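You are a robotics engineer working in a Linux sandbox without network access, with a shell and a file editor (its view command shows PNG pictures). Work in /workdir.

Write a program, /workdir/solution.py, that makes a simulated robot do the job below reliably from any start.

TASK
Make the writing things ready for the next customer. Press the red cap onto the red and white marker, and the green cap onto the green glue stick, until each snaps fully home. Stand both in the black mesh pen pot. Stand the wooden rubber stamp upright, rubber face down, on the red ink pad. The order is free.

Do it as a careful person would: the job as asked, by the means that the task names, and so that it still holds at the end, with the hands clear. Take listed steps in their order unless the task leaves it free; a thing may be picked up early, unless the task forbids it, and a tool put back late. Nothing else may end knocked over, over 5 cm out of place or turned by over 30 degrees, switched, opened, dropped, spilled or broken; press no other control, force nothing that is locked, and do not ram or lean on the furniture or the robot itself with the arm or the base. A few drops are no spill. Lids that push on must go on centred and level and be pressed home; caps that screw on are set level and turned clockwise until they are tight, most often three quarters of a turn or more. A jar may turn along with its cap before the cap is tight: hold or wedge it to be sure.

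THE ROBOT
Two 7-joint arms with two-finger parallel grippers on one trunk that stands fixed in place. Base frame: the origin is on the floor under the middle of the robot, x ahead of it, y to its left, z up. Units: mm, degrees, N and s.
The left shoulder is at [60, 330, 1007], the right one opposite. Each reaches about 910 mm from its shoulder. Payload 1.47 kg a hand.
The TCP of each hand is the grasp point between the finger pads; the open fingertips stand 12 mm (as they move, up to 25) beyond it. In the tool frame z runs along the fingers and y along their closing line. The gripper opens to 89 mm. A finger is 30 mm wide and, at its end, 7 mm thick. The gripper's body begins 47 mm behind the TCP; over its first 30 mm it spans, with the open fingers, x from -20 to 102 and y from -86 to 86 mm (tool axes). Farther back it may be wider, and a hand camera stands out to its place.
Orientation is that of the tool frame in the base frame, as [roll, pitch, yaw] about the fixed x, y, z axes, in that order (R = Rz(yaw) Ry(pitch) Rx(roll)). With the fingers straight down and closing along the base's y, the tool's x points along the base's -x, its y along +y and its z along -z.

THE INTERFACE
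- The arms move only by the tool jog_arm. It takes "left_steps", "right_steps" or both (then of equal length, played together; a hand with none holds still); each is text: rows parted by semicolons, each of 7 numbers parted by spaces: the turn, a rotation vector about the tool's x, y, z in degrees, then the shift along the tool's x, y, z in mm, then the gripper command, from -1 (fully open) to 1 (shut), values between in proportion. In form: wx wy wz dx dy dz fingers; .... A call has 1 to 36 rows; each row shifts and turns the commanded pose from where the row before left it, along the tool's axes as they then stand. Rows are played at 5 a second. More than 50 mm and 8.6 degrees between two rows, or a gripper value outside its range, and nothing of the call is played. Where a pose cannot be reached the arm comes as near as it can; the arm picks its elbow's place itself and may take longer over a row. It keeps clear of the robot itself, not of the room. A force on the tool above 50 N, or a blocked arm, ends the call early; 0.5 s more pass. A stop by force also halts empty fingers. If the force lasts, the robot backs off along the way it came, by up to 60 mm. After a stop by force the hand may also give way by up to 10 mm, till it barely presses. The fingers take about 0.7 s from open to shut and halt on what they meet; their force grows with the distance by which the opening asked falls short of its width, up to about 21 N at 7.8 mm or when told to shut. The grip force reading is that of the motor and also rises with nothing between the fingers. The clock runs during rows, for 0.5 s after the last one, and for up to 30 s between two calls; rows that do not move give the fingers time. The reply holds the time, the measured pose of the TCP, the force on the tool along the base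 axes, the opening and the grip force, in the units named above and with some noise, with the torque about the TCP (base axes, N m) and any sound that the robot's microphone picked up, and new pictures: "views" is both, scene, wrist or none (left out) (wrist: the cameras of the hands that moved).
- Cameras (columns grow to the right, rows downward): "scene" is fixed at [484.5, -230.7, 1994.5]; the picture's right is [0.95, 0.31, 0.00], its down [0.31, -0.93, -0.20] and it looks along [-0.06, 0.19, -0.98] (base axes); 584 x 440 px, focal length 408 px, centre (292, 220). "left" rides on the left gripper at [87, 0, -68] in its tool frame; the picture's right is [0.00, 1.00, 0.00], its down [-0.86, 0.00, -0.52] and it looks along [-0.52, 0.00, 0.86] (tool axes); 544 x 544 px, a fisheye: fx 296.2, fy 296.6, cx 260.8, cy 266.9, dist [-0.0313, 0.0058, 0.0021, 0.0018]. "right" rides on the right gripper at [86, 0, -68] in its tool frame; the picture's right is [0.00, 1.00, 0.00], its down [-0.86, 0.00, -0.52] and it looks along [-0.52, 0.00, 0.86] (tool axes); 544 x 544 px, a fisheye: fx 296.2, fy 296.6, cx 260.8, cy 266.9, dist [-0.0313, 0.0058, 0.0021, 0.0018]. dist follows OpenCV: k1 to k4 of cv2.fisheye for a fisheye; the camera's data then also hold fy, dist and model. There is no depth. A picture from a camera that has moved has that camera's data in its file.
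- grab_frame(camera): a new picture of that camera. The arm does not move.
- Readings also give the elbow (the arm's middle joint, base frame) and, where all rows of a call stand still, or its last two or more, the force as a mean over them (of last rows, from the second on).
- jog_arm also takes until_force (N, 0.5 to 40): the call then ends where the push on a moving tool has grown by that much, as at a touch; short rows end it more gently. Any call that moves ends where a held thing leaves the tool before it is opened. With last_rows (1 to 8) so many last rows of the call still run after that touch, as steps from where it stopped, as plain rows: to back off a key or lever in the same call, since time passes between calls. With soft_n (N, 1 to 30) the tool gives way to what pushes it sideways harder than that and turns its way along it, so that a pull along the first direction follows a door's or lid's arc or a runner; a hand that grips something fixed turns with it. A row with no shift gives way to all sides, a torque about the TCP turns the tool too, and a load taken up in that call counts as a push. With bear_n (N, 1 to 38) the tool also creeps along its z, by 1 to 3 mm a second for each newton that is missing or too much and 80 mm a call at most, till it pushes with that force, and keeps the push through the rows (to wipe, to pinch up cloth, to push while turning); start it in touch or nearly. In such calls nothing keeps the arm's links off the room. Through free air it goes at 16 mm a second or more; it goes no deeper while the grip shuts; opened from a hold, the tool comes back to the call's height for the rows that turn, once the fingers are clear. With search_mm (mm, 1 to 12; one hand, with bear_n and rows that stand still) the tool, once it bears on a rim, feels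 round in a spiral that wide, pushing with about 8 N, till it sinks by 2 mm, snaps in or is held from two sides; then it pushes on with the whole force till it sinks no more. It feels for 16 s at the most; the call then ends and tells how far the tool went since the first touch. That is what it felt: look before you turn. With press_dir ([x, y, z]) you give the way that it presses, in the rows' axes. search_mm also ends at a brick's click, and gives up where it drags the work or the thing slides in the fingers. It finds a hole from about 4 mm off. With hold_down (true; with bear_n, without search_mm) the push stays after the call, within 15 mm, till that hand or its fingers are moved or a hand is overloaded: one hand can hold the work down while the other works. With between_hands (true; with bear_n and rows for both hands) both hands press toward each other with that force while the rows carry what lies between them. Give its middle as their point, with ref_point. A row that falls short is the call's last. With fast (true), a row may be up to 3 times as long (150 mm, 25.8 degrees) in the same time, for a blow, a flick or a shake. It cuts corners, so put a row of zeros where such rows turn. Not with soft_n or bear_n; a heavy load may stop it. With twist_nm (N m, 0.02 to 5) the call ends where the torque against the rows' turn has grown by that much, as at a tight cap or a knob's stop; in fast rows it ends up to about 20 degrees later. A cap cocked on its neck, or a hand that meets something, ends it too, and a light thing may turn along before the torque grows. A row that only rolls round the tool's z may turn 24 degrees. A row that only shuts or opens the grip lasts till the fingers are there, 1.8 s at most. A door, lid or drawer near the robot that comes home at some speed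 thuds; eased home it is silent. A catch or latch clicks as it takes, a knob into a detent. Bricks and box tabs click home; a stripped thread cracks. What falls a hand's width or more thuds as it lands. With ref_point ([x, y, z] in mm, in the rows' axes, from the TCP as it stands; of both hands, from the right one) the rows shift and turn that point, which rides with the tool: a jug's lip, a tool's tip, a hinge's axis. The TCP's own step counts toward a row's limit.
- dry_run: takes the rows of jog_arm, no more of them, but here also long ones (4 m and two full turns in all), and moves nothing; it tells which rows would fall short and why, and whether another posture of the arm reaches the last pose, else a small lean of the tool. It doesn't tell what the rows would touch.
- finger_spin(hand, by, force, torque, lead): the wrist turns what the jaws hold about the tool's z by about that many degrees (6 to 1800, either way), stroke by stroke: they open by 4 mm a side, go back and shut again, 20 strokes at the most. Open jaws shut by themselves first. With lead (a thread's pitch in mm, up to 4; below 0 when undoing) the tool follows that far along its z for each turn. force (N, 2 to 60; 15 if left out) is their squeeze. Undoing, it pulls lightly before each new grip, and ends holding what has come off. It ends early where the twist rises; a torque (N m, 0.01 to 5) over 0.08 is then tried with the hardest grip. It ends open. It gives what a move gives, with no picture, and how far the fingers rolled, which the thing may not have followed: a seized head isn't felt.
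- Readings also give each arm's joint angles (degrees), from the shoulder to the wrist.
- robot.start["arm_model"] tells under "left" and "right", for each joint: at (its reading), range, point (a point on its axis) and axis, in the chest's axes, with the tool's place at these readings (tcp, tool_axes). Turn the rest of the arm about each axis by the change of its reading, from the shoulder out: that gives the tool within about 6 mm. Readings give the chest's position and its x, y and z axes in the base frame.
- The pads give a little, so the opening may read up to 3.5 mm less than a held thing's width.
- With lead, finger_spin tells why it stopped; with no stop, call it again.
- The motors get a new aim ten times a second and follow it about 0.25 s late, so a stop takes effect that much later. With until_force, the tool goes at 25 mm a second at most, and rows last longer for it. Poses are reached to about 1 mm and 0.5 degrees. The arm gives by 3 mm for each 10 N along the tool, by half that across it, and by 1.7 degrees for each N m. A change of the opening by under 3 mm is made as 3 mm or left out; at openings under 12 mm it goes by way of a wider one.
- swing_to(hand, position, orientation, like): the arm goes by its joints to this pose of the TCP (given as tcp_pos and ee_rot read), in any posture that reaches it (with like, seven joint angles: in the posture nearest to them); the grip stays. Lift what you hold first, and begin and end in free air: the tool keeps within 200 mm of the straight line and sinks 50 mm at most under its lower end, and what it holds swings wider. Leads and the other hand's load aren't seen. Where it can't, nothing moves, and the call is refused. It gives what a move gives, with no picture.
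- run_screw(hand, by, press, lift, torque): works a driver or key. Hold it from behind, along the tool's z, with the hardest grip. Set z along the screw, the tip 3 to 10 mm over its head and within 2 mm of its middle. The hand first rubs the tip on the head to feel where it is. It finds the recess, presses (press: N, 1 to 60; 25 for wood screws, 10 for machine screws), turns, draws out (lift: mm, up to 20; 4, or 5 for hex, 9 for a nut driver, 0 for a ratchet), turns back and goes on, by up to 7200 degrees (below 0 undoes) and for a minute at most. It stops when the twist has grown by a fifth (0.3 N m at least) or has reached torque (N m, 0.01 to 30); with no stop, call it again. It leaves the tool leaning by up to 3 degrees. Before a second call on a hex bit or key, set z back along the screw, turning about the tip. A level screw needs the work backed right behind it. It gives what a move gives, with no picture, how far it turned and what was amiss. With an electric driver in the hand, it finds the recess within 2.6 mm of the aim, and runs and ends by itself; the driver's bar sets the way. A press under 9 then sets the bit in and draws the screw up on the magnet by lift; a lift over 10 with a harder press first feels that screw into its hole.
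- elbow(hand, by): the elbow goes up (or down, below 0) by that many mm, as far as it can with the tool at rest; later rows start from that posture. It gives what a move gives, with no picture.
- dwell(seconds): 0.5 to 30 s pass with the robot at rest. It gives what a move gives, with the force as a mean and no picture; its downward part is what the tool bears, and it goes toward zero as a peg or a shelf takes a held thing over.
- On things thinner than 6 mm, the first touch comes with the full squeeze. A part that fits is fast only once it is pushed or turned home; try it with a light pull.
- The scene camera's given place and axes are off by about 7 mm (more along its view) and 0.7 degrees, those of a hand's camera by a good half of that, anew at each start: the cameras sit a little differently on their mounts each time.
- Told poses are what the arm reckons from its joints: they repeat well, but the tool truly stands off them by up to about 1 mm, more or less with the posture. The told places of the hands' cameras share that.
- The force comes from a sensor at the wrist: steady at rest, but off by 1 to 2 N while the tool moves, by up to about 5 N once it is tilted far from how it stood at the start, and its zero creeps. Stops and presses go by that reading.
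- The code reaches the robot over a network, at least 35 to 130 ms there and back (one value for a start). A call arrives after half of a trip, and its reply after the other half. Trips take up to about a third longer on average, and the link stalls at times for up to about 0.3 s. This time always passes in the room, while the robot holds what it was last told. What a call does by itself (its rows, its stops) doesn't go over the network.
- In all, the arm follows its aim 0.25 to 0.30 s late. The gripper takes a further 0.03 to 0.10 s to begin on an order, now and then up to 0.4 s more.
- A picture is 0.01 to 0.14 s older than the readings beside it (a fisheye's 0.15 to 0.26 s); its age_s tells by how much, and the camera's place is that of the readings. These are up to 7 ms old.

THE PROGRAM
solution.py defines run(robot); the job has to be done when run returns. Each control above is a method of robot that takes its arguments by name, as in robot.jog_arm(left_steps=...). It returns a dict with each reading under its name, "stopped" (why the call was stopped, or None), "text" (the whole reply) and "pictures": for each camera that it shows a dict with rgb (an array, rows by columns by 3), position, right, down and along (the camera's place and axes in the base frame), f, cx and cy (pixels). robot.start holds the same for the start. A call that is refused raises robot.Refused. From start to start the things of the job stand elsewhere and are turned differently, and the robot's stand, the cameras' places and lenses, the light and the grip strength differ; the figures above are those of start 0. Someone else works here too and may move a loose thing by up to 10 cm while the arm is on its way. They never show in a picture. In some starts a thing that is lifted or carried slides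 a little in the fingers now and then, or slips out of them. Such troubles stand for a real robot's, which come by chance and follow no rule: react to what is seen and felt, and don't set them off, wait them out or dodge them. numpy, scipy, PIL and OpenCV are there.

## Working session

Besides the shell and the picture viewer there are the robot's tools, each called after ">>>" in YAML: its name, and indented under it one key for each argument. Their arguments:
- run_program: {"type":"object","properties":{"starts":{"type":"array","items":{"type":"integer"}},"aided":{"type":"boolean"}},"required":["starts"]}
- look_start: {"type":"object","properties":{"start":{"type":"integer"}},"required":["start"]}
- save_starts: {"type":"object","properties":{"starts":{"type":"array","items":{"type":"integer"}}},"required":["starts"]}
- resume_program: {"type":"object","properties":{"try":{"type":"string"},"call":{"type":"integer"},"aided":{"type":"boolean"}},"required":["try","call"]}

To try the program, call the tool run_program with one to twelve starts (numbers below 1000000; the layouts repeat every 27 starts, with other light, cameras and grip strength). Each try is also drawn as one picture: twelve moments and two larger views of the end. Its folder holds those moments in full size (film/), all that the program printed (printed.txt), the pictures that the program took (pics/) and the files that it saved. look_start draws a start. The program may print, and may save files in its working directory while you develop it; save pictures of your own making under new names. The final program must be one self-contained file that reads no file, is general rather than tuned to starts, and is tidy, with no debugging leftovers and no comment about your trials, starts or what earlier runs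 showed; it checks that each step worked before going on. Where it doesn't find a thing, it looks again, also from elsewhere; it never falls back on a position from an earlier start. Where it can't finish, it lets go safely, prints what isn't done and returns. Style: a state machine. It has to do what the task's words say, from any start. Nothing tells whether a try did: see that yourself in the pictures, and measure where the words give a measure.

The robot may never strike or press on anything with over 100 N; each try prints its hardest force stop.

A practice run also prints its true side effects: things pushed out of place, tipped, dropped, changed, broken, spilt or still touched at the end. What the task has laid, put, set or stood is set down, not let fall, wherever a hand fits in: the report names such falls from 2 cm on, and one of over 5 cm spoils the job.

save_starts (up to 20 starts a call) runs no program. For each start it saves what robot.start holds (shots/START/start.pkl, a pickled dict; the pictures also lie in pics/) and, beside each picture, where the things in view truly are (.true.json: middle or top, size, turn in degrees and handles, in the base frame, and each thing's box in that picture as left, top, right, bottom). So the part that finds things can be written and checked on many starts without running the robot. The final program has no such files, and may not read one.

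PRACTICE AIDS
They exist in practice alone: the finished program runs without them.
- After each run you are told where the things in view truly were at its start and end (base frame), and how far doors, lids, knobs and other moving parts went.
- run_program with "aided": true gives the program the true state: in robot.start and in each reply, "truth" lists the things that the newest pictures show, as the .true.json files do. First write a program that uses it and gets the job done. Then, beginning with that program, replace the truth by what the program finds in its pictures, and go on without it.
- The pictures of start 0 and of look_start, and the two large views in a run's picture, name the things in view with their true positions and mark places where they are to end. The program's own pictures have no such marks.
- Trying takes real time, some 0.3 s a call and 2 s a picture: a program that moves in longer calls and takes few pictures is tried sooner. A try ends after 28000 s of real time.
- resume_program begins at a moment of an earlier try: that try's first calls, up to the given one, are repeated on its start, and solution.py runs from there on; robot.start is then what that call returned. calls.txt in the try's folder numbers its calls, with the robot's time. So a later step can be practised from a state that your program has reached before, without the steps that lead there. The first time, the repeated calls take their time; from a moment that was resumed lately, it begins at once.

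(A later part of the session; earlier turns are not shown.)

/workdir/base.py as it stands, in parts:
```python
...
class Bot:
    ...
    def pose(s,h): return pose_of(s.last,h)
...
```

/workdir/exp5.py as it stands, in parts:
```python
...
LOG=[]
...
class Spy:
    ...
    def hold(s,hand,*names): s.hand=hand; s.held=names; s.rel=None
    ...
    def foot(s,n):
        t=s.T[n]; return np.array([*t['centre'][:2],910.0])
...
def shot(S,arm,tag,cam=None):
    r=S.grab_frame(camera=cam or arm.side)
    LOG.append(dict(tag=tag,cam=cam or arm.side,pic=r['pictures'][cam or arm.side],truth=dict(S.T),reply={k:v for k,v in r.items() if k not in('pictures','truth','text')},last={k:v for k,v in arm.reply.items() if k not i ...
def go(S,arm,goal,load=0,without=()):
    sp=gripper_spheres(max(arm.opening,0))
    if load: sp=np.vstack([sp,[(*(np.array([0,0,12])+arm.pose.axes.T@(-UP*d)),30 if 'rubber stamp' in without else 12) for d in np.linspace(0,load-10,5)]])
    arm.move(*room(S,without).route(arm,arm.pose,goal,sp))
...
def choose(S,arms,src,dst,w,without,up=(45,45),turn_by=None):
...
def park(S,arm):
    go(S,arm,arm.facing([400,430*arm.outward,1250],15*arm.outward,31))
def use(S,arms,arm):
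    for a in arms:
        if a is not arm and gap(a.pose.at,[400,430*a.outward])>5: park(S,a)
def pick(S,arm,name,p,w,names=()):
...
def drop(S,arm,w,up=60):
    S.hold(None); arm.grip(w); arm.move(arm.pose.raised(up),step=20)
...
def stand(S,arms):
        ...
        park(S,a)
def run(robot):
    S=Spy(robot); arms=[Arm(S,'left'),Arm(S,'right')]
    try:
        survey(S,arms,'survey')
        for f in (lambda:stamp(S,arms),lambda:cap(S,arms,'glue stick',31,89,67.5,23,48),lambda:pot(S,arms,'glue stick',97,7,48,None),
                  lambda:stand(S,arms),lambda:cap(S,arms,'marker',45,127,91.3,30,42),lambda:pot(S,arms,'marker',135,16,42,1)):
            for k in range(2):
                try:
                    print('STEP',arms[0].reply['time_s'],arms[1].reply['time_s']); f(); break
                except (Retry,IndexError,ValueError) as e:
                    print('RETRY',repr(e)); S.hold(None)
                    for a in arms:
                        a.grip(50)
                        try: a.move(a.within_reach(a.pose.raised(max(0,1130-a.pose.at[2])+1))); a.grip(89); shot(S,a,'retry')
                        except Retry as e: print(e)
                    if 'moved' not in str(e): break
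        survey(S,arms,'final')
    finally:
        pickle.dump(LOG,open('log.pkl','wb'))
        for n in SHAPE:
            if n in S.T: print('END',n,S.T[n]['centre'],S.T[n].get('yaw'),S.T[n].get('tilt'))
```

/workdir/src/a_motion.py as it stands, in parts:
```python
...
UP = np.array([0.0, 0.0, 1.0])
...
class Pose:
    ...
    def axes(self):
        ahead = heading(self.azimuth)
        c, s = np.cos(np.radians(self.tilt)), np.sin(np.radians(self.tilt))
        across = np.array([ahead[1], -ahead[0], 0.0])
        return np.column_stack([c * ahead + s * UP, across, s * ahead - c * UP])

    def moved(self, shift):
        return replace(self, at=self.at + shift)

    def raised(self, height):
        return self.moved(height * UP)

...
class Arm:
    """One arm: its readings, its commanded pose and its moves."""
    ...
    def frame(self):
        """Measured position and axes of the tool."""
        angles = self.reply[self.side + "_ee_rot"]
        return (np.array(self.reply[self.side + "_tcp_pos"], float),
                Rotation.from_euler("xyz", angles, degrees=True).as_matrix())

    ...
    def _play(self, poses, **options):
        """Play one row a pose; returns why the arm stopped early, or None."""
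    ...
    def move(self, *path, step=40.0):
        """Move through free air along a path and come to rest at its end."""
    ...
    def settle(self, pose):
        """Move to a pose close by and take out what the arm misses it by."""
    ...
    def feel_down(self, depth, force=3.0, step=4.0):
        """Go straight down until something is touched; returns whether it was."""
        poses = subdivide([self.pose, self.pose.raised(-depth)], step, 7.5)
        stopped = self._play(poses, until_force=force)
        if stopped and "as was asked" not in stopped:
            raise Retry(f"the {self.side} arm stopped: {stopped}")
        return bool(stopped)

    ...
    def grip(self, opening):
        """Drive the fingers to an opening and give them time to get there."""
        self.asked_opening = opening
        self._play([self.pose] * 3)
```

```bash
cd /workdir; cut -c1-220 $(ls -d runs/* | tail -1)/printed.txt
```

```text
STEP 22.2 31.0
  choose 29.9 right Pose(at=array([ 886.60548995, -264.00969274,  979.02956728]), azimuth=19.724334552196087, tilt=48.0) Pose(at=array([763.1368012 , -90.03752104, 993.02956728]), azimuth=64.32894009735281, tilt=48.0)
  width 31.2
  touch True -0.02956727630635214
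STEP 22.2 52.6
  choose 0.0 right Pose(at=array([ 480., -250.,  945.]), azimuth=10.784222655144706, tilt=0.0) Pose(at=array([ 572. , -255. , 1012.5]), azimuth=8.333922168547057, tilt=0.0)
  width 24.0
  touch True 8.399999999999977 [986.0, 1017.0]
   MOVED glue stick cap [573.0, -255.0, 1001.0] [572.0, -255.0, 993.0] -93.0 0 t 74.6 [399.5, 430.3, 1249.5] [572.3, -254.2, 1020.9]
   HEARD snap
  pressed [-3.49 -0.89 18.81] -1.400000000000091 [976.0, 1008.0]
STEP 22.2 95.2
  choose 6.0 right Pose(at=array([ 570.53130492, -255.36093164, 1011.73777121]), azimuth=8.31790628026059, tilt=12.0) Pose(at=array([ 593.79536316,  -47.16803401, 1018.73777121]), azimuth=27.91499608713761, tilt=12.0)
  width 24.0
  touch True -3.337771208805748 [914.0, 1003.0]
STEP 22.2 118.2
  width 17.6
  stand Pose(at=array([500. ,  90. , 978.7]), azimuth=31.3871314155476, tilt=-45.0)
   SLID ('marker',) [-9.9 -0.2 18.2] [-7.9 -0.1 19.6] tilt 1 w 17.6 t 139.1 [ 498.7   91.  1077.2]
  touch True 3.2999999999999545 1
STEP 148.1 121.9
  choose 0.0 left Pose(at=array([470., 200., 952.]), azimuth=-17.59355826488193, tilt=0.0) Pose(at=array([ 481. ,   80. , 1043.3]), azimuth=-30.705603182358214, tilt=0.0)
  width 17.3
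  touch True 8.600000000000136 [1010.0, 1055.0]
  pressed [-1.89  1.53 45.24] -0.6000000000001364 [1009.0, 1055.0]
STEP 196.2 121.9
  choose 6.0 right Pose(at=array([ 480.21044143,   78.26155035, 1040.73777121]), azimuth=44.17003571898819, tilt=12.0) Pose(at=array([ 593.79536316,  -47.16803401, 1047.73777121]), azimuth=27.91499608713761, tilt=12.0)
  width 17.6
   SLID ('marker cap', 'marker') [4.5 1.4 8.3] [3.1 1.  6.2] tilt 3 w 17.3 t 211.8 [ 479.3   77.7 1064.4]
  touch False -17.137771208805816 [910.0, 1037.0]
   MOVED marker cap [615.0, -36.0, 1025.0] [612.0, -40.0, 936.0] -131.0 0 t 223.1 [400.1, 429.5, 1251.2] [610.9, -37.0, 1030.8]
   HEARD thud
END marker [482.0, 80.0, 973.0] -141.0 0
END glue stick [589.0, -50.0, 958.0] 19.0 0
END marker cap [611.0, -40.0, 936.0] -131.0 0
END glue stick cap [589.0, -50.0, 996.0] -74.0 0
END pen pot [596.0, -46.0, 959.0] -99.0 0
END rubber stamp [768.0, -83.0, 963.0] -84.0 0
END ink pad [767.0, -82.0, 917.0] 92.0 0
END ink pad lid [695.0, -84.0, 936.0] None None
END tumbler [840.0, -420.0, 956.0] -90.0 0
END desk bell [710.0, -410.0, 933.0] -90.0 0
```

```bash
cd /workdir
python3 - <<'E'
s=open('exp5.py').read()
s=s[:s.index('def run(robot)')]
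s+='''
def hop(S,arms,name,top,step,pin,w):
    c=S.foot(name+' cap')+pin*UP; d=S.foot(name)+(step+pin)*UP
    arm,p1,p2=choose(S,arms,c,d,w,[name,name+' cap'],(50,top-step+15))
    use(S,arms,arm); pick(S,arm,name+' cap',p1,w)
    go(S,arm,p2.raised(top-step+15),pin,[name+' cap']); shot(S,arm,'over '+name)
    S.hold(None)
    arm.settle(p2.raised(3)); shot(S,arm,'hop0 '+name)
    for ax in (0,1):
        for o in (0,0.5,1,1.5,2,-0.5,-1,-1.5,-2):
            q=p2.raised(3).moved(p2.axes[:,ax]*o); arm.settle(q); a=p2.axes.T@(arm.frame[0]-p2.at)
            t=arm.feel_down(8,2.0,4); b=p2.axes.T@(arm.frame[0]-p2.at)
            print(name,ax,o,np.round(a,1),'touch' if t else 'IN',np.round(b,1),S.T[name]['centre'],S.T[name]['tilt'])
            if o in (0,1.5,-1.5): shot(S,arm,f'hop {ax} {o} '+name)
            arm.move(q)
    arm.settle(p2.raised(3)); arm.feel_down(18); drop(S,arm,w,60)
def run(robot):
    S=Spy(robot); arms=[Arm(S,'left'),Arm(S,'right')]
    try:
        for a in arms: park(S,a)
        if S.T['marker']['centre'][0]>450:
            stand(S,arms); hop(S,arms,'marker',127,100,30,42)
        else: hop(S,arms,'glue stick',89,76,23,48)
    finally:
        pickle.dump(LOG,open('log.pkl','wb'))
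'''
open('exp6.py','w').write(s)
E
cat src/a_motion.py src/c_room.py exp6.py > solution.py
```

```text
(no output)
```

>>> run_program:
  starts: [1,6]
  aided: true

```text
start 1: the program ran to its end; ended at 147 s after 125 calls; force stops 0; side effects: none; picture: runs/010_start1/film.png
truly, at the start (base frame, mm): marker middle [487.0, 100.0, 919.0], turned -90.0 degrees; pen pot middle [596.0, -46.0, 959.0], turned -99.0 degrees; glue stick middle [572.0, -255.0, 954.0], turned 0.0 degrees; rubber stamp middle [895.0, -261.0, 949.0], turned -129.0 degrees; ink pad middle [767.0, -82.0, 917.0], turned 92.0 degrees; glue stick cap middle [480.0, -250.0, 925.0], turned -90.0 degrees; marker cap middle [470.0, 200.0, 932.0], turned -90.0 degrees
truly, at the end (base frame, mm): marker middle [483.0, 79.0, 973.0], turned -140.0 degrees; pen pot middle [596.0, -46.0, 959.0], turned -99.0 degrees; glue stick middle [572.0, -255.0, 954.0], turned 0.0 degrees; rubber stamp middle [895.0, -261.0, 949.0], turned -129.0 degrees; ink pad middle [767.0, -82.0, 917.0], turned 92.0 degrees; marker cap middle [482.0, 80.0, 1024.0], turned -104.0 degrees; scribbled gift card middle [695.0, 130.0, 910.0], turned -102.0 degrees; ink pad lid middle [695.0, -84.0, 936.0], turned to 150.0 degrees (shut 0.0, open 150.0); gift card middle [690.0, 260.0, 910.0], turned -88.0 degrees; wrapped gift middle [815.0, 80.0, 940.0], turned -98.0 degrees; glue stick cap middle [480.0, -250.0, 925.0], turned -90.0 degrees; receipt card middle [705.0, -210.0, 910.0], turned -94.0 degrees; bell plunger middle [710.0, -410.0, 966.0], slid to -0.0 (shut 0.0, open 4.0); packing tape strip middle [825.0, 240.0, 911.0], turned -90.0 degrees; box lid middle [725.0, 410.0, 1005.0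], turned -86.0 degrees; top right unit drawer middle [627.0, -170.0, 780.0], slid to 0.0 (shut 0.0, open 475.0)
truly, parts that move: ink pad lid turns from 0 (shut) to 150 (open) degrees: 150 at the start, 150 to 150 on the way, 150 at the end; top right unit drawer slides from 0 (shut) to 475 (open) mm: 0 at the start, 0 to 0 on the way, 0 at the end; bell plunger slides from 0 (shut) to 4 (open) mm: -0 at the start, -0 to -0 on the way, -0 at the end
  width 17.6
  stand Pose(at=array([500. ,  90. , 978.7]), azimuth=31.3871314155476, tilt=-45.0)
  touch True 0.2999999999999545 0
  choose 0.0 left Pose(at=array([470., 200., 952.]), azimuth=-17.59355826488193, tilt=0.0) Pose(at=array([ 482.,   80., 1052.]), azimuth=-30.645947912514337, tilt=0.0)
  width 17.3
   MOVED marker cap [482.0, 80.0, 1074.0] [482.0, 80.0, 1035.0] -103.0 0 t 55.8 [481.6, 80.0, 1055.2] [400.6, -430.1, 1249.7]
marker 0 0 [ 0.2  0.7 -3.2] touch [ 1.2 -0.1 -0.1] [482.0, 80.0, 974.0] 0
marker 0 0.5 [ 0.3  0.3 -3.1] touch [1.1 0.3 0. ] [482.0, 79.0, 974.0] 0
marker 0 1 [ 1.   0.2 -3. ] touch [1.2 0.6 0. ] [482.0, 80.0, 974.0] 0
marker 0 1.5 [ 1.4  0.4 -3. ] touch [1.3 0.4 0. ] [483.0, 80.0, 974.0] 0
marker 0 2 [ 2.3  0.  -2.9] touch [ 2.2  0.7 -0.1] [482.0, 79.0, 974.0] 0
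   MOVED marker cap [481.0, 80.0, 1036.0] [482.0, 80.0, 1032.0] -103.0 0 t 80.7 [482.4, 80.1, 1051.9] [400.6, -430.2, 1249.7]
marker 0 -0.5 [-0.6  0.2 -2.9] touch [ 0.3 -0.3  0.1] [482.0, 80.0, 973.0] 0
marker 0 -1 [-1.2 -0.5 -3. ] touch [-0.2  0.3  0.1] [482.0, 79.0, 974.0] 0
marker 0 -1.5 [-1.5  0.6 -2.2] touch [-1.   0.4  0.2] [482.0, 79.0, 974.0] 0
marker 0 -2 [-1.4  0.2 -3.1] touch [-1.2 -0.3  0. ] [482.0, 80.0, 974.0] 0
marker 1 0 [ 0.2  0.2 -2.8] touch [ 0.5 -0.4  0.2] [482.0, 79.0, 974.0] 1
marker 1 0.5 [ 0.1  1.  -2.8] touch [0.6 0.6 0.4] [482.0, 79.0, 974.0] 0
marker 1 1 [ 0.9  1.2 -3.5] touch [0.7 1.8 0.4] [482.0, 79.0, 974.0] 0
   MOVED marker cap [482.0, 78.0, 1032.0] [481.0, 79.0, 1036.0] -103.0 0 t 112.8 [481.3, 79.0, 1055.0] [400.6, -430.2, 1249.7]
marker 1 1.5 [-0.   1.2 -2.9] touch [0.8 1.2 0.1] [482.0, 79.0, 974.0] 0
marker 1 2 [-0.6  1.9 -2.8] touch [0.2 2.2 0.2] [482.0, 79.0, 974.0] 0
   MOVED marker cap [482.0, 80.0, 1037.0] [483.0, 80.0, 1033.0] -104.0 0 t 125.5 [482.3, 80.6, 1051.7] [400.6, -430.2, 1249.7]
marker 1 -0.5 [-0.3 -0.1 -3.6] touch [-0.  -0.7  0.3] [482.0, 79.0, 974.0] 0
   MOVED marker cap [483.0, 80.0, 1037.0] [483.0, 81.0, 1033.0] -104.0 0 t 130.6 [483.5, 80.9, 1051.7] [400.5, -430.2, 1249.7]
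marker 1 -1 [ 0.8 -1.2 -3.8] touch [ 0.8 -1.5  0.3] [482.0, 79.0, 973.0] 0
marker 1 -1.5 [-0.9 -1.7 -2.7] touch [-0.1 -1.9  0.5] [482.0, 79.0, 974.0] 0
marker 1 -2 [-0.  -2.2 -3. ] touch [ 0.9 -1.7  0.5] [483.0, 79.0, 973.0] 0
   MOVED marker cap [482.0, 80.0, 1036.0] [482.0, 79.0, 1024.0] -104.0 0 t 143.7 [481.9, 79.7, 1043.1] [400.6, -430.2, 1249.7]

start 6: the program ran to its end; ended at 131 s after 108 calls; force stops 0; side effects: none; picture: runs/010_start6/film.png
truly, at the start (base frame, mm): marker middle [437.0, 200.0, 919.0], turned -90.0 degrees; pen pot middle [387.0, 49.0, 959.0], turned -34.0 degrees; glue stick middle [550.0, -238.0, 954.0], turned 25.0 degrees; rubber stamp middle [570.0, -77.0, 949.0], turned 106.0 degrees; ink pad middle [679.0, -7.0, 917.0], turned 78.0 degrees; marker cap middle [420.0, 300.0, 932.0], turned -90.0 degrees; glue stick cap middle [430.0, -150.0, 925.0], turned -90.0 degrees; ink pad lid middle [608.0, 8.0, 936.0], turned to 150.0 degrees (shut 0.0, open 150.0); scribbled gift card middle [645.0, 230.0, 910.0], turned -102.0 degrees
truly, at the end (base frame, mm): marker middle [437.0, 200.0, 919.0], turned -90.0 degrees; pen pot middle [387.0, 49.0, 959.0], turned -34.0 degrees; glue stick middle [550.0, -238.0, 954.0], turned 25.0 degrees; rubber stamp middle [570.0, -77.0, 949.0], turned 106.0 degrees; ink pad middle [679.0, -7.0, 917.0], turned 78.0 degrees; glue stick cap middle [550.0, -238.0, 993.0], turned -94.0 degrees; bell plunger middle [660.0, -310.0, 966.0], slid to -0.0 (shut 0.0, open 4.0); desk bell middle [660.0, -310.0, 933.0], turned -90.0 degrees; receipt card middle [655.0, -110.0, 910.0], turned -94.0 degrees; tumbler middle [790.0, -320.0, 956.0], turned -90.0 degrees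; ink pad lid middle [608.0, 8.0, 936.0], turned to 150.0 degrees (shut 0.0, open 150.0); top right unit drawer middle [577.0, -70.0, 780.0], slid to 0.0 (shut 0.0, open 475.0); marker cap middle [420.0, 300.0, 932.0], turned -90.0 degrees; box lid middle [675.0, 510.0, 1005.0], turned -86.0 degrees; sponge middle [920.0, -290.0, 926.0]; gift box middle [675.0, 510.0, 958.0], turned -86.0 degrees
truly, parts that move: ink pad lid turns from 0 (shut) to 150 (open) degrees: 150 at the start, 150 to 150 on the way, 150 at the end; bell plunger slides from 0 (shut) to 4 (open) mm: -0 at the start, -0 to -0 on the way, -0 at the end; top right unit drawer slides from 0 (shut) to 475 (open) mm: 0 at the start, 0 to 0 on the way, 0 at the end; second right unit drawer slides from 0 (shut) to 475 (open) mm: 0 at the start, 0 to 0 on the way, 0 at the end
9] touch [1.7 0.2 0.1] [550.0, -238.0, 955.0] 0
glue stick 0 2 [ 1.7  0.1 -2.8] touch [2.1 0.2 0.1] [551.0, -238.0, 955.0] 0
   MOVED glue stick cap [550.0, -238.0, 1006.0] [550.0, -238.0, 997.0] -94.0 0 t 57.6 [399.8, 430.1, 1249.9] [550.2, -237.5, 1015.7]
glue stick 0 -0.5 [ 0.3 -0.7 -3.8] IN [ 0.3 -0.5  5.3] [550.0, -238.0, 954.0] 0
   MOVED glue stick cap [550.0, -238.0, 997.0] [550.0, -238.0, 1005.0] -94.0 0 t 58.8 [399.8, 430.1, 1249.9] [549.8, -237.6, 1024.3]
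glue stick 0 -1 [-1.4  0.3 -3.2] touch [-0.4  0.1  0.2] [550.0, -238.0, 955.0] 0
glue stick 0 -1.5 [-1.1  0.7 -2.6] touch [-0.7  0.5  0.3] [550.0, -238.0, 955.0] 0
glue stick 0 -2 [-1.9 -0.1 -2.8] touch [-1.1 -0.   0.3] [550.0, -238.0, 955.0] 0
glue stick 1 0 [ 0.6  0.5 -3.3] touch [0.6 0.4 0.2] [550.0, -238.0, 955.0] 0
   MOVED glue stick cap [551.0, -238.0, 1006.0] [550.0, -238.0, 997.0] -94.0 0 t 83.8 [399.8, 430.1, 1249.9] [550.3, -238.3, 1016.6]
glue stick 1 0.5 [ 0.6  0.  -3.6] IN [0.2 0.4 4.4] [550.0, -238.0, 954.0] 0
   MOVED glue stick cap [550.0, -238.0, 997.0] [550.0, -238.0, 1005.0] -94.0 0 t 84.9 [399.8, 430.1, 1249.9] [550.4, -238.2, 1024.4]
glue stick 1 1 [-0.   1.2 -3.2] touch [-0.1  0.9  0.1] [550.0, -238.0, 954.0] 0
glue stick 1 1.5 [-0.2  1.2 -2.6] touch [0.4 0.6 0.2] [550.0, -238.0, 955.0] 0
glue stick 1 2 [-0.2  2.  -2.8] touch [0.2 0.9 0.4] [550.0, -238.0, 955.0] 0
   MOVED glue stick cap [550.0, -238.0, 1004.0] [550.0, -238.0, 997.0] -94.0 0 t 104.5 [399.8, 430.1, 1249.9] [550.6, -238.0, 1015.7]
glue stick 1 -0.5 [ 0.4  0.2 -2.6] IN [0.6 0.1 5.3] [550.0, -238.0, 954.0] 0
   MOVED glue stick cap [550.0, -238.0, 997.0] [550.0, -238.0, 1005.0] -94.0 0 t 105.6 [399.8, 430.1, 1249.9] [550.4, -238.2, 1024.0]
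glue stick 1 -1 [ 0.4 -0.5 -3.1] touch [ 0.6 -0.5  0.8] [550.0, -238.0, 955.0] 0
   MOVED glue stick cap [550.0, -238.0, 1001.0] [550.0, -238.0, 1006.0] -94.0 0 t 111.3 [399.8, 430.1, 1249.9] [550.4, -237.2, 1024.8]
   MOVED glue stick cap [549.0, -236.0, 1006.0] [550.0, -237.0, 1002.0] -94.0 0 t 115.8 [399.8, 430.1, 1249.9] [549.8, -236.7, 1020.6]
glue stick 1 -1.5 [-0.2 -1.9 -3.8] touch [ 0.  -1.3  0.4] [550.0, -238.0, 955.0] 0
   MOVED glue stick cap [549.0, -236.0, 1006.0] [550.0, -236.0, 1002.0] -94.0 0 t 121.7 [399.8, 430.1, 1249.9] [549.8, -235.8, 1020.9]
glue stick 1 -2 [-0.3 -2.5 -3.6] touch [ 0.2 -2.2  0.1] [550.0, -237.0, 955.0] 1
   MOVED glue stick cap [550.0, -238.0, 1006.0] [550.0, -238.0, 993.0] -94.0 0 t 127.8 [399.8, 430.1, 1249.9] [550.4, -238.1, 1011.9]
```

```bash
cd /workdir; for r in $(ls -d runs/* | tail -2); do cut -c1-220 $r/printed.txt; done; ls -l --time-style=full-iso runs | tail -3
```

```text
  width 17.6
  stand Pose(at=array([500. ,  90. , 978.7]), azimuth=31.3871314155476, tilt=-45.0)
  touch True 0.2999999999999545 0
  choose 0.0 left Pose(at=array([470., 200., 952.]), azimuth=-17.59355826488193, tilt=0.0) Pose(at=array([ 482.,   80., 1052.]), azimuth=-30.645947912514337, tilt=0.0)
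  width 17.3
   MOVED marker cap [482.0, 80.0, 1074.0] [482.0, 80.0, 1035.0] -103.0 0 t 55.8 [481.6, 80.0, 1055.2] [400.6, -430.1, 1249.7]
marker 0 0 [ 0.2  0.7 -3.2] touch [ 1.2 -0.1 -0.1] [482.0, 80.0, 974.0] 0
marker 0 0.5 [ 0.3  0.3 -3.1] touch [1.1 0.3 0. ] [482.0, 79.0, 974.0] 0
marker 0 1 [ 1.   0.2 -3. ] touch [1.2 0.6 0. ] [482.0, 80.0, 974.0] 0
marker 0 1.5 [ 1.4  0.4 -3. ] touch [1.3 0.4 0. ] [483.0, 80.0, 974.0] 0
marker 0 2 [ 2.3  0.  -2.9] touch [ 2.2  0.7 -0.1] [482.0, 79.0, 974.0] 0
   MOVED marker cap [481.0, 80.0, 1036.0] [482.0, 80.0, 1032.0] -103.0 0 t 80.7 [482.4, 80.1, 1051.9] [400.6, -430.2, 1249.7]
marker 0 -0.5 [-0.6  0.2 -2.9] touch [ 0.3 -0.3  0.1] [482.0, 80.0, 973.0] 0
marker 0 -1 [-1.2 -0.5 -3. ] touch [-0.2  0.3  0.1] [482.0, 79.0, 974.0] 0
marker 0 -1.5 [-1.5  0.6 -2.2] touch [-1.   0.4  0.2] [482.0, 79.0, 974.0] 0
marker 0 -2 [-1.4  0.2 -3.1] touch [-1.2 -0.3  0. ] [482.0, 80.0, 974.0] 0
marker 1 0 [ 0.2  0.2 -2.8] touch [ 0.5 -0.4  0.2] [482.0, 79.0, 974.0] 1
marker 1 0.5 [ 0.1  1.  -2.8] touch [0.6 0.6 0.4] [482.0, 79.0, 974.0] 0
marker 1 1 [ 0.9  1.2 -3.5] touch [0.7 1.8 0.4] [482.0, 79.0, 974.0] 0
   MOVED marker cap [482.0, 78.0, 1032.0] [481.0, 79.0, 1036.0] -103.0 0 t 112.8 [481.3, 79.0, 1055.0] [400.6, -430.2, 1249.7]
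marker 1 1.5 [-0.   1.2 -2.9] touch [0.8 1.2 0.1] [482.0, 79.0, 974.0] 0
marker 1 2 [-0.6  1.9 -2.8] touch [0.2 2.2 0.2] [482.0, 79.0, 974.0] 0
   MOVED marker cap [482.0, 80.0, 1037.0] [483.0, 80.0, 1033.0] -104.0 0 t 125.5 [482.3, 80.6, 1051.7] [400.6, -430.2, 1249.7]
marker 1 -0.5 [-0.3 -0.1 -3.6] touch [-0.  -0.7  0.3] [482.0, 79.0, 974.0] 0
   MOVED marker cap [483.0, 80.0, 1037.0] [483.0, 81.0, 1033.0] -104.0 0 t 130.6 [483.5, 80.9, 1051.7] [400.5, -430.2, 1249.7]
marker 1 -1 [ 0.8 -1.2 -3.8] touch [ 0.8 -1.5  0.3] [482.0, 79.0, 973.0] 0
marker 1 -1.5 [-0.9 -1.7 -2.7] touch [-0.1 -1.9  0.5] [482.0, 79.0, 974.0] 0
marker 1 -2 [-0.  -2.2 -3. ] touch [ 0.9 -1.7  0.5] [483.0, 79.0, 973.0] 0
   MOVED marker cap [482.0, 80.0, 1036.0] [482.0, 79.0, 1024.0] -104.0 0 t 143.7 [481.9, 79.7, 1043.1] [400.6, -430.2, 1249.7]
  choose 0.0 right Pose(at=array([ 430., -150.,  945.]), azimuth=25.95481597681482, tilt=0.0) Pose(at=array([ 550., -238., 1021.]), azimuth=10.645068924334772, tilt=0.0)
  width 24.6
   MOVED glue stick cap [550.0, -238.0, 1030.0] [550.0, -238.0, 1005.0] -94.0 0 t 30.4 [399.8, 430.1, 1249.9] [550.2, -238.1, 1024.3]
glue stick 0 0 [-0.6 -0.6 -3.4] touch [-0.1 -0.5  0.2] [550.0, -238.0, 955.0] 0
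   MOVED glue stick cap [550.0, -238.0, 1005.0] [550.0, -237.0, 997.0] -94.0 0 t 39.4 [399.8, 430.1, 1250.0] [550.5, -237.2, 1016.3]
glue stick 0 0.5 [ 0.5 -0.  -2.8] IN [ 0.6 -0.7  4.7] [550.0, -238.0, 955.0] 0
   MOVED glue stick cap [550.0, -237.0, 997.0] [550.0, -238.0, 1005.0] -94.0 0 t 40.5 [399.8, 430.1, 1249.9] [550.5, -238.0, 1023.9]
glue stick 0 1 [ 1.6  0.2 -3.2] touch [1.4 0.4 0.2] [550.0, -238.0, 955.0] 0
glue stick 0 1.5 [ 1.5  0.3 -2.9] touch [1.7 0.2 0.1] [550.0, -238.0, 955.0] 0
glue stick 0 2 [ 1.7  0.1 -2.8] touch [2.1 0.2 0.1] [551.0, -238.0, 955.0] 0
   MOVED glue stick cap [550.0, -238.0, 1006.0] [550.0, -238.0, 997.0] -94.0 0 t 57.6 [399.8, 430.1, 1249.9] [550.2, -237.5, 1015.7]
glue stick 0 -0.5 [ 0.3 -0.7 -3.8] IN [ 0.3 -0.5  5.3] [550.0, -238.0, 954.0] 0
   MOVED glue stick cap [550.0, -238.0, 997.0] [550.0, -238.0, 1005.0] -94.0 0 t 58.8 [399.8, 430.1, 1249.9] [549.8, -237.6, 1024.3]
glue stick 0 -1 [-1.4  0.3 -3.2] touch [-0.4  0.1  0.2] [550.0, -238.0, 955.0] 0
glue stick 0 -1.5 [-1.1  0.7 -2.6] touch [-0.7  0.5  0.3] [550.0, -238.0, 955.0] 0
glue stick 0 -2 [-1.9 -0.1 -2.8] touch [-1.1 -0.   0.3] [550.0, -238.0, 955.0] 0
glue stick 1 0 [ 0.6  0.5 -3.3] touch [0.6 0.4 0.2] [550.0, -238.0, 955.0] 0
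   MOVED glue stick cap [551.0, -238.0, 1006.0] [550.0, -238.0, 997.0] -94.0 0 t 83.8 [399.8, 430.1, 1249.9] [550.3, -238.3, 1016.6]
glue stick 1 0.5 [ 0.6  0.  -3.6] IN [0.2 0.4 4.4] [550.0, -238.0, 954.0] 0
   MOVED glue stick cap [550.0, -238.0, 997.0] [550.0, -238.0, 1005.0] -94.0 0 t 84.9 [399.8, 430.1, 1249.9] [550.4, -238.2, 1024.4]
glue stick 1 1 [-0.   1.2 -3.2] touch [-0.1  0.9  0.1] [550.0, -238.0, 954.0] 0
glue stick 1 1.5 [-0.2  1.2 -2.6] touch [0.4 0.6 0.2] [550.0, -238.0, 955.0] 0
glue stick 1 2 [-0.2  2.  -2.8] touch [0.2 0.9 0.4] [550.0, -238.0, 955.0] 0
   MOVED glue stick cap [550.0, -238.0, 1004.0] [550.0, -238.0, 997.0] -94.0 0 t 104.5 [399.8, 430.1, 1249.9] [550.6, -238.0, 1015.7]
glue stick 1 -0.5 [ 0.4  0.2 -2.6] IN [0.6 0.1 5.3] [550.0, -238.0, 954.0] 0
   MOVED glue stick cap [550.0, -238.0, 997.0] [550.0, -238.0, 1005.0] -94.0 0 t 105.6 [399.8, 430.1, 1249.9] [550.4, -238.2, 1024.0]
glue stick 1 -1 [ 0.4 -0.5 -3.1] touch [ 0.6 -0.5  0.8] [550.0, -238.0, 955.0] 0
   MOVED glue stick cap [550.0, -238.0, 1001.0] [550.0, -238.0, 1006.0] -94.0 0 t 111.3 [399.8, 430.1, 1249.9] [550.4, -237.2, 1024.8]
   MOVED glue stick cap [549.0, -236.0, 1006.0] [550.0, -237.0, 1002.0] -94.0 0 t 115.8 [399.8, 430.1, 1249.9] [549.8, -236.7, 1020.6]
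glue stick 1 -1.5 [-0.2 -1.9 -3.8] touch [ 0.  -1.3  0.4] [550.0, -238.0, 955.0] 0
   MOVED glue stick cap [549.0, -236.0, 1006.0] [550.0, -236.0, 1002.0] -94.0 0 t 121.7 [399.8, 430.1, 1249.9] [549.8, -235.8, 1020.9]
glue stick 1 -2 [-0.3 -2.5 -3.6] touch [ 0.2 -2.2  0.1] [550.0, -237.0, 955.0] 1
   MOVED glue stick cap [550.0, -238.0, 1006.0] [550.0, -238.0, 993.0] -94.0 0 t 127.8 [399.8, 430.1, 1249.9] [550.4, -238.1, 1011.9]
drwxr-xr-x 4 agent agent 4096 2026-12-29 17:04:06.251901176 +0000 009_start1
drwxr-xr-x 4 agent agent 4096 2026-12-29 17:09:42.391915354 +0000 010_start1
drwxr-xr-x 4 agent agent 4096 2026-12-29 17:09:31.291914886 +0000 010_start6
```

```bash
cd /workdir
python3 - <<'E'
s=open('exp5.py').read()
s=s[:s.index('def run(robot)')]
s+='''
OUT=open('out.txt','w')
def print(*a):
    OUT.write(' '.join(str(x) for x in a)+'\\n'); OUT.flush()
def hop(S,arms,name,top,step,pin,w,dia,offs):
    c=S.foot(name+' cap')+pin*UP; d=S.foot(name)+(step+pin)*UP
    arm,p1,p2=choose(S,arms,c,d,w,[name,name+' cap'],(50,top-step+15))
    use(S,arms,arm); pick(S,arm,name+' cap',p1,w)
    go(S,arm,p2.raised(top-step+15),pin,[name+' cap'])
    S.hold(arm.side,name+' cap'); S.held=()
    z=lambda: S.T[name+' cap']['foot_top_z'][0]-910
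    arm.move(p2.raised(3))
    for ox,oy in offs:
        off=S.foot(name)-S.foot(name+' cap')
        q=arm.pose.moved(off+p2.axes[:,0]*ox+p2.axes[:,1]*oy+(step+1.5-z())*UP)
        arm.move(q); z0=z(); arm.grip(dia+4); res=[z0,z()]
        for k in range(3):
            if z()<step-4: break
            y=q.axes[:,1]*(3.5+k)
            arm._play([q.moved(y),q.moved(y),q.moved(-y),q.moved(-y),q.moved(y),q.moved(y),q.moved(-y),q.moved(-y),q]); res.append(z())
        print('RES',name,ox,oy,res,'SEATED' if z()<step-4 else 'STUCK',S.T[name]['centre'],S.T[name]['tilt'],S.T[name+' cap']['tilt'])
        if S.T[name]['tilt']>10: return
        if z()>step-4: shot(S,arm,'stuck')
        arm.asked_opening=dia+12
        g=replace(p2,at=S.foot(name)+(z()+pin+12)*UP); arm.move(g); arm.grip(0); arm.move(g.raised(step+3-z()))
def run(robot):
    S=Spy(robot); arms=[Arm(S,'left'),Arm(S,'right')]
    offs=[(0,0),(1,0),(-1,0),(0,1),(0,-1),(1,1),(-1,-1),(2,0),(-2,0),(0,2),(0,-2),(1.5,-1.5),(-1.5,1.5),(0.5,0),(0,0.5),(1,0),(-1,0)]
    try:
        for a in arms: park(S,a)
        if S.T['marker']['centre'][0]>450:
            stand(S,arms); hop(S,arms,'marker',127,100,30,42,18,offs)
        else: hop(S,arms,'glue stick',89,76,23,48,25,offs)
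    finally:
        pickle.dump(LOG,open('log.pkl','wb'))
'''
open('exp6.py','w').write(s)
E
cat src/a_motion.py src/c_room.py exp6.py > solution.py
```

```text
(no output)
```

>>> run_program:
  starts: [1,6,12,13]
  aided: true

```text
start 1: the program ran to its end; ended at 194 s after 134 calls; force stops 0; side effects: marker/cap is still touched; picture: runs/011_start1/film.png
truly, at the start (base frame, mm): marker middle [487.0, 100.0, 919.0], turned -90.0 degrees; pen pot middle [596.0, -46.0, 959.0], turned -99.0 degrees; glue stick middle [572.0, -255.0, 954.0], turned 0.0 degrees; rubber stamp middle [895.0, -261.0, 949.0], turned -129.0 degrees; ink pad middle [767.0, -82.0, 917.0], turned 92.0 degrees; glue stick cap middle [480.0, -250.0, 925.0], turned -90.0 degrees; marker cap middle [470.0, 200.0, 932.0], turned -90.0 degrees
truly, at the end (base frame, mm): marker middle [482.0, 79.0, 973.0], turned -141.0 degrees; pen pot middle [596.0, -46.0, 959.0], turned -99.0 degrees; glue stick middle [572.0, -255.0, 954.0], turned 0.0 degrees; rubber stamp middle [895.0, -261.0, 949.0], turned -129.0 degrees; ink pad middle [767.0, -82.0, 917.0], turned 92.0 degrees; marker cap middle [482.0, 79.0, 1035.0], turned -106.0 degrees; scribbled gift card middle [695.0, 130.0, 910.0], turned -102.0 degrees; ink pad lid middle [695.0, -84.0, 936.0], turned to 150.0 degrees (shut 0.0, open 150.0); gift card middle [690.0, 260.0, 910.0], turned -88.0 degrees; glue stick cap middle [480.0, -250.0, 925.0], turned -90.0 degrees; wrapped gift middle [815.0, 80.0, 940.0], turned -98.0 degrees; receipt card middle [705.0, -210.0, 910.0], turned -94.0 degrees; top right unit drawer middle [627.0, -170.0, 780.0], slid to 0.0 (shut 0.0, open 475.0); packing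 tape strip middle [825.0, 240.0, 911.0], turned -90.0 degrees; box lid middle [725.0, 410.0, 1005.0], turned -86.0 degrees; bell plunger middle [710.0, -410.0, 966.0], slid to -0.0 (shut 0.0, open 4.0)
truly, parts that move: ink pad lid turns from 0 (shut) to 150 (open) degrees: 150 at the start, 150 to 150 on the way, 150 at the end; top right unit drawer slides from 0 (shut) to 475 (open) mm: 0 at the start, 0 to 0 on the way, 0 at the end; bell plunger slides from 0 (shut) to 4 (open) mm: -0 at the start, -0 to -0 on the way, -0 at the end

start 6: the program ran to its end; ended at 146 s after 101 calls; force stops 0; side effects: glue stick/cap is still touched; picture: runs/011_start6/film.png
truly, at the start (base frame, mm): marker middle [437.0, 200.0, 919.0], turned -90.0 degrees; pen pot middle [387.0, 49.0, 959.0], turned -34.0 degrees; glue stick middle [550.0, -238.0, 954.0], turned 25.0 degrees; rubber stamp middle [570.0, -77.0, 949.0], turned 106.0 degrees; ink pad middle [679.0, -7.0, 917.0], turned 78.0 degrees; marker cap middle [420.0, 300.0, 932.0], turned -90.0 degrees; glue stick cap middle [430.0, -150.0, 925.0], turned -90.0 degrees; ink pad lid middle [608.0, 8.0, 936.0], turned to 150.0 degrees (shut 0.0, open 150.0); scribbled gift card middle [645.0, 230.0, 910.0], turned -102.0 degrees
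truly, at the end (base frame, mm): marker middle [437.0, 200.0, 919.0], turned -90.0 degrees; pen pot middle [387.0, 49.0, 959.0], turned -34.0 degrees; glue stick middle [550.0, -238.0, 954.0], turned 25.0 degrees; rubber stamp middle [570.0, -77.0, 949.0], turned 106.0 degrees; ink pad middle [679.0, -7.0, 917.0], turned 78.0 degrees; glue stick cap middle [550.0, -238.0, 1005.0], turned -87.0 degrees; bell plunger middle [660.0, -310.0, 966.0], slid to -0.0 (shut 0.0, open 4.0); desk bell middle [660.0, -310.0, 933.0], turned -90.0 degrees; receipt card middle [655.0, -110.0, 910.0], turned -94.0 degrees; tumbler middle [790.0, -320.0, 956.0], turned -90.0 degrees; ink pad lid middle [608.0, 8.0, 936.0], turned to 150.0 degrees (shut 0.0, open 150.0); top right unit drawer middle [577.0, -70.0, 780.0], slid to 0.0 (shut 0.0, open 475.0); marker cap middle [420.0, 300.0, 932.0], turned -90.0 degrees; box lid middle [675.0, 510.0, 1005.0], turned -86.0 degrees; sponge middle [920.0, -290.0, 926.0]; gift box middle [675.0, 510.0, 958.0], turned -86.0 degrees
truly, parts that move: ink pad lid turns from 0 (shut) to 150 (open) degrees: 150 at the start, 150 to 150 on the way, 150 at the end; bell plunger slides from 0 (shut) to 4 (open) mm: -0 at the start, -0 to -0 on the way, -0 at the end; top right unit drawer slides from 0 (shut) to 475 (open) mm: 0 at the start, 0 to 0 on the way, 0 at the end; second right unit drawer slides from 0 (shut) to 475 (open) mm: 0 at the start, 0 to 0 on the way, 0 at the end

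start 12: the program ran to its end; ended at 63 s after 36 calls; force stops 0; side effects: marker on the floor; marker/cap on the floor; marker/cap was dropped, not set down; marker was dropped, not set down; picture: runs/011_start12/film.png
truly, at the start (base frame, mm): marker middle [487.0, 200.0, 919.0], turned -90.0 degrees; pen pot middle [540.0, 108.0, 959.0], turned 108.0 degrees; glue stick middle [419.0, -189.0, 954.0], turned -57.0 degrees; rubber stamp middle [711.0, -218.0, 949.0], turned 64.0 degrees; ink pad middle [681.0, 7.0, 917.0], turned -119.0 degrees; glue stick cap middle [480.0, -150.0, 925.0], turned -90.0 degrees; marker cap middle [470.0, 300.0, 932.0], turned -90.0 degrees
truly, at the end (base frame, mm): marker middle [195.0, 260.0, 9.0], turned -90.0 degrees; pen pot middle [540.0, 108.0, 959.0], turned 108.0 degrees; glue stick middle [419.0, -189.0, 954.0], turned -57.0 degrees; rubber stamp middle [711.0, -218.0, 949.0], turned 64.0 degrees; ink pad middle [681.0, 7.0, 917.0], turned -119.0 degrees; glue stick cap middle [480.0, -150.0, 925.0], turned -90.0 degrees; bell plunger middle [710.0, -310.0, 966.0], slid to -0.0 (shut 0.0, open 4.0)
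truly, parts that move: ink pad lid turns from 0 (shut) to 150 (open) degrees: 150 at the start, 150 to 150 on the way, 150 at the end; top right unit drawer slides from 0 (shut) to 475 (open) mm: 0 at the start, 0 to 0 on the way, 0 at the end; bell plunger slides from 0 (shut) to 4 (open) mm: -0 at the start, -0 to -0 on the way, -0 at the end

start 13: the program ran to its end; ended at 128 s after 99 calls; force stops 0; side effects: glue stick/cap is still touched; picture: runs/011_start13/film.png
truly, at the start (base frame, mm): marker middle [437.0, 150.0, 919.0], turned -90.0 degrees; pen pot middle [411.0, -36.0, 959.0], turned -97.0 degrees; glue stick middle [447.0, -293.0, 954.0], turned -94.0 degrees; rubber stamp middle [919.0, -211.0, 949.0], turned -44.0 degrees; ink pad middle [638.0, -9.0, 917.0], turned -171.0 degrees; marker cap middle [420.0, 250.0, 932.0], turned -90.0 degrees; glue stick cap middle [430.0, -200.0, 925.0], turned -90.0 degrees; ink pad lid middle [649.0, -81.0, 936.0], turned to 150.0 degrees (shut 0.0, open 150.0); scribbled gift card middle [645.0, 180.0, 910.0], turned -102.0 degrees
truly, at the end (base frame, mm): marker middle [437.0, 150.0, 919.0], turned -90.0 degrees; pen pot middle [411.0, -36.0, 959.0], turned -97.0 degrees; glue stick middle [447.0, -293.0, 954.0], turned -94.0 degrees; rubber stamp middle [919.0, -211.0, 949.0], turned -44.0 degrees; ink pad middle [638.0, -9.0, 917.0], turned -171.0 degrees; glue stick cap middle [445.0, -293.0, 1007.0], turned -142.0 degrees; bell plunger middle [660.0, -360.0, 966.0], slid to -0.0 (shut 0.0, open 4.0); desk bell middle [660.0, -360.0, 933.0], turned -90.0 degrees; receipt card middle [655.0, -160.0, 910.0], turned -94.0 degrees; ink pad lid middle [649.0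, -81.0, 936.0], turned to 150.0 degrees (shut 0.0, open 150.0); top right unit drawer middle [577.0, -120.0, 780.0], slid to 0.0 (shut 0.0, open 475.0); tumbler middle [790.0, -370.0, 956.0], turned -90.0 degrees; marker cap middle [420.0, 250.0, 932.0], turned -90.0 degrees; box lid middle [675.0, 460.0, 1005.0], turned -86.0 degrees; gift box middle [675.0, 460.0, 958.0], turned -86.0 degrees; gift card middle [640.0, 310.0, 910.0], turned -88.0 degrees
truly, parts that move: ink pad lid turns from 0 (shut) to 150 (open) degrees: 150 at the start, 150 to 150 on the way, 150 at the end; bell plunger slides from 0 (shut) to 4 (open) mm: -0 at the start, -0 to -0 on the way, -0 at the end; top right unit drawer slides from 0 (shut) to 475 (open) mm: 0 at the start, 0 to 0 on the way, 0 at the end; second right unit drawer slides from 0 (shut) to 475 (open) mm: 0 at the start, 0 to 0 on the way, 0 at the end
```

```bash
cd /workdir; for r in $(ls -d runs/* | tail -4); do echo $r; grep -v MOVED $r/out.txt | cut -c1-150; done
```

```text
runs/011_start1
  width 17.6
  stand Pose(at=array([500. ,  90. , 978.7]), azimuth=31.3871314155476, tilt=-45.0)
  touch True 0.09999999999990905 0
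  choose 0.0 left Pose(at=array([470., 200., 952.]), azimuth=-17.59355826488193, tilt=0.0) Pose(at=array([ 482.,   80., 1052.]), azimuth=-30.645947912
  width 17.3
RES marker 0 0 [102.0, 91.0] SEATED [482.0, 80.0, 973.0] 0 0
RES marker 1 0 [102.0, 91.0] SEATED [482.0, 79.0, 973.0] 0 0
RES marker -1 0 [102.0, 91.0] SEATED [482.0, 79.0, 974.0] 1 1
RES marker 0 1 [101.0, 91.0] SEATED [482.0, 80.0, 973.0] 0 0
RES marker 0 -1 [102.0, 91.0] SEATED [482.0, 80.0, 973.0] 0 0
RES marker 1 1 [101.0, 91.0] SEATED [482.0, 80.0, 973.0] 0 0
RES marker -1 -1 [102.0, 99.0, 91.0] SEATED [482.0, 79.0, 973.0] 0 0
RES marker 2 0 [101.0, 99.0, 99.0, 99.0, 91.0] SEATED [482.0, 79.0, 973.0] 0 0
RES marker -2 0 [102.0, 99.0, 99.0, 99.0, 99.0] STUCK [482.0, 79.0, 973.0] 0 5
RES marker 0 2 [102.0, 98.0, 91.0] SEATED [483.0, 78.0, 974.0] 1 1
RES marker 0 -2 [102.0, 99.0, 91.0] SEATED [482.0, 79.0, 973.0] 0 0
RES marker 1.5 -1.5 [101.0, 100.0, 99.0, 99.0, 91.0] SEATED [482.0, 79.0, 974.0] 0 1
RES marker -1.5 1.5 [101.0, 99.0, 99.0, 91.0] SEATED [482.0, 79.0, 974.0] 0 2
RES marker 0.5 0 [101.0, 99.0, 91.0] SEATED [482.0, 79.0, 973.0] 0 0
RES marker 0 0.5 [101.0, 99.0, 91.0] SEATED [482.0, 79.0, 973.0] 0 0
RES marker 1 0 [101.0, 91.0] SEATED [482.0, 79.0, 973.0] 0 0
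RES marker -1 0 [101.0, 99.0, 91.0] SEATED [482.0, 79.0, 973.0] 0 0
runs/011_start12
  width 17.6
  stand Pose(at=array([410. , 210. , 978.7]), azimuth=11.093469456484002, tilt=-45.0)
  touch True -0.7000000000000455 0
   HEARD thud
  choose 0.0 left Pose(at=array([470., 300., 952.]), azimuth=-4.169003134220492, tilt=0.0) Pose(at=array([ 196.,  209., 1052.]), azimuth=-41.626218562
  width 17.6
   HEARD thud, thud
RES marker 0 0 [100.0, 100.0, 100.0, 100.0, 100.0] STUCK [195.0, 260.0, 9.0] 90 0
runs/011_start13
  choose 0.0 right Pose(at=array([ 430., -200.,  945.]), azimuth=19.35745214406178, tilt=0.0) Pose(at=array([ 447., -293., 1021.]), azimuth=5.46212597
  width 24.4
RES glue stick 0 0 [78.0, 67.0] SEATED [447.0, -293.0, 954.0] 0 0
RES glue stick 1 0 [78.0, 67.0] SEATED [447.0, -293.0, 954.0] 0 0
RES glue stick -1 0 [78.0, 67.0] SEATED [447.0, -293.0, 954.0] 0 0
RES glue stick 0 1 [78.0, 67.0] SEATED [447.0, -293.0, 954.0] 0 0
RES glue stick 0 -1 [78.0, 74.0, 67.0] SEATED [447.0, -293.0, 954.0] 0 0
RES glue stick 1 1 [77.0, 67.0] SEATED [447.0, -293.0, 954.0] 0 0
RES glue stick -1 -1 [78.0, 67.0] SEATED [447.0, -293.0, 954.0] 0 0
RES glue stick 2 0 [78.0, 67.0] SEATED [447.0, -293.0, 954.0] 0 0
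RES glue stick -2 0 [78.0, 69.0] SEATED [447.0, -293.0, 954.0] 0 11
RES glue stick 0 2 [78.0, 67.0] SEATED [447.0, -293.0, 954.0] 0 0
RES glue stick 0 -2 [78.0, 67.0] SEATED [447.0, -293.0, 954.0] 0 0
RES glue stick 1.5 -1.5 [77.0, 67.0] SEATED [447.0, -293.0, 954.0] 0 0
RES glue stick -1.5 1.5 [78.0, 67.0] SEATED [447.0, -293.0, 954.0] 0 0
RES glue stick 0.5 0 [78.0, 67.0] SEATED [447.0, -293.0, 954.0] 0 0
RES glue stick 0 0.5 [77.0, 67.0] SEATED [447.0, -293.0, 954.0] 0 0
RES glue stick 1 0 [77.0, 67.0] SEATED [447.0, -293.0, 954.0] 0 0
RES glue stick -1 0 [77.0, 69.0] SEATED [447.0, -293.0, 954.0] 0 10
runs/011_start6
  choose 0.0 right Pose(at=array([ 430., -150.,  945.]), azimuth=25.95481597681482, tilt=0.0) Pose(at=array([ 550., -238., 1021.]), azimuth=10.6450689
  width 24.6
RES glue stick 0 0 [77.0, 67.0] SEATED [550.0, -238.0, 954.0] 0 0
RES glue stick 1 0 [78.0, 67.0] SEATED [550.0, -238.0, 954.0] 0 0
RES glue stick -1 0 [77.0, 67.0] SEATED [550.0, -238.0, 954.0] 0 0
RES glue stick 0 1 [77.0, 67.0] SEATED [550.0, -238.0, 954.0] 0 0
RES glue stick 0 -1 [77.0, 74.0, 67.0] SEATED [550.0, -238.0, 954.0] 0 0
RES glue stick 1 1 [77.0, 67.0] SEATED [550.0, -238.0, 954.0] 0 0
RES glue stick -1 -1 [78.0, 67.0] SEATED [550.0, -238.0, 954.0] 0 0
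RES glue stick 2 0 [77.0, 67.0] SEATED [550.0, -238.0, 954.0] 0 0
RES glue stick -2 0 [78.0, 67.0] SEATED [550.0, -238.0, 954.0] 0 0
RES glue stick 0 2 [77.0, 69.0] SEATED [550.0, -238.0, 954.0] 0 9
RES glue stick 0 -2 [78.0, 74.0, 67.0] SEATED [550.0, -238.0, 954.0] 0 0
RES glue stick 1.5 -1.5 [78.0, 74.0, 67.0] SEATED [550.0, -238.0, 954.0] 0 0
RES glue stick -1.5 1.5 [78.0, 67.0] SEATED [550.0, -238.0, 954.0] 0 0
RES glue stick 0.5 0 [78.0, 67.0] SEATED [550.0, -238.0, 954.0] 0 0
RES glue stick 0 0.5 [78.0, 67.0] SEATED [550.0, -238.0, 954.0] 0 0
RES glue stick 1 0 [77.0, 67.0] SEATED [550.0, -238.0, 954.0] 0 0
RES glue stick -1 0 [78.0, 67.0] SEATED [550.0, -238.0, 954.0] 0 0
```

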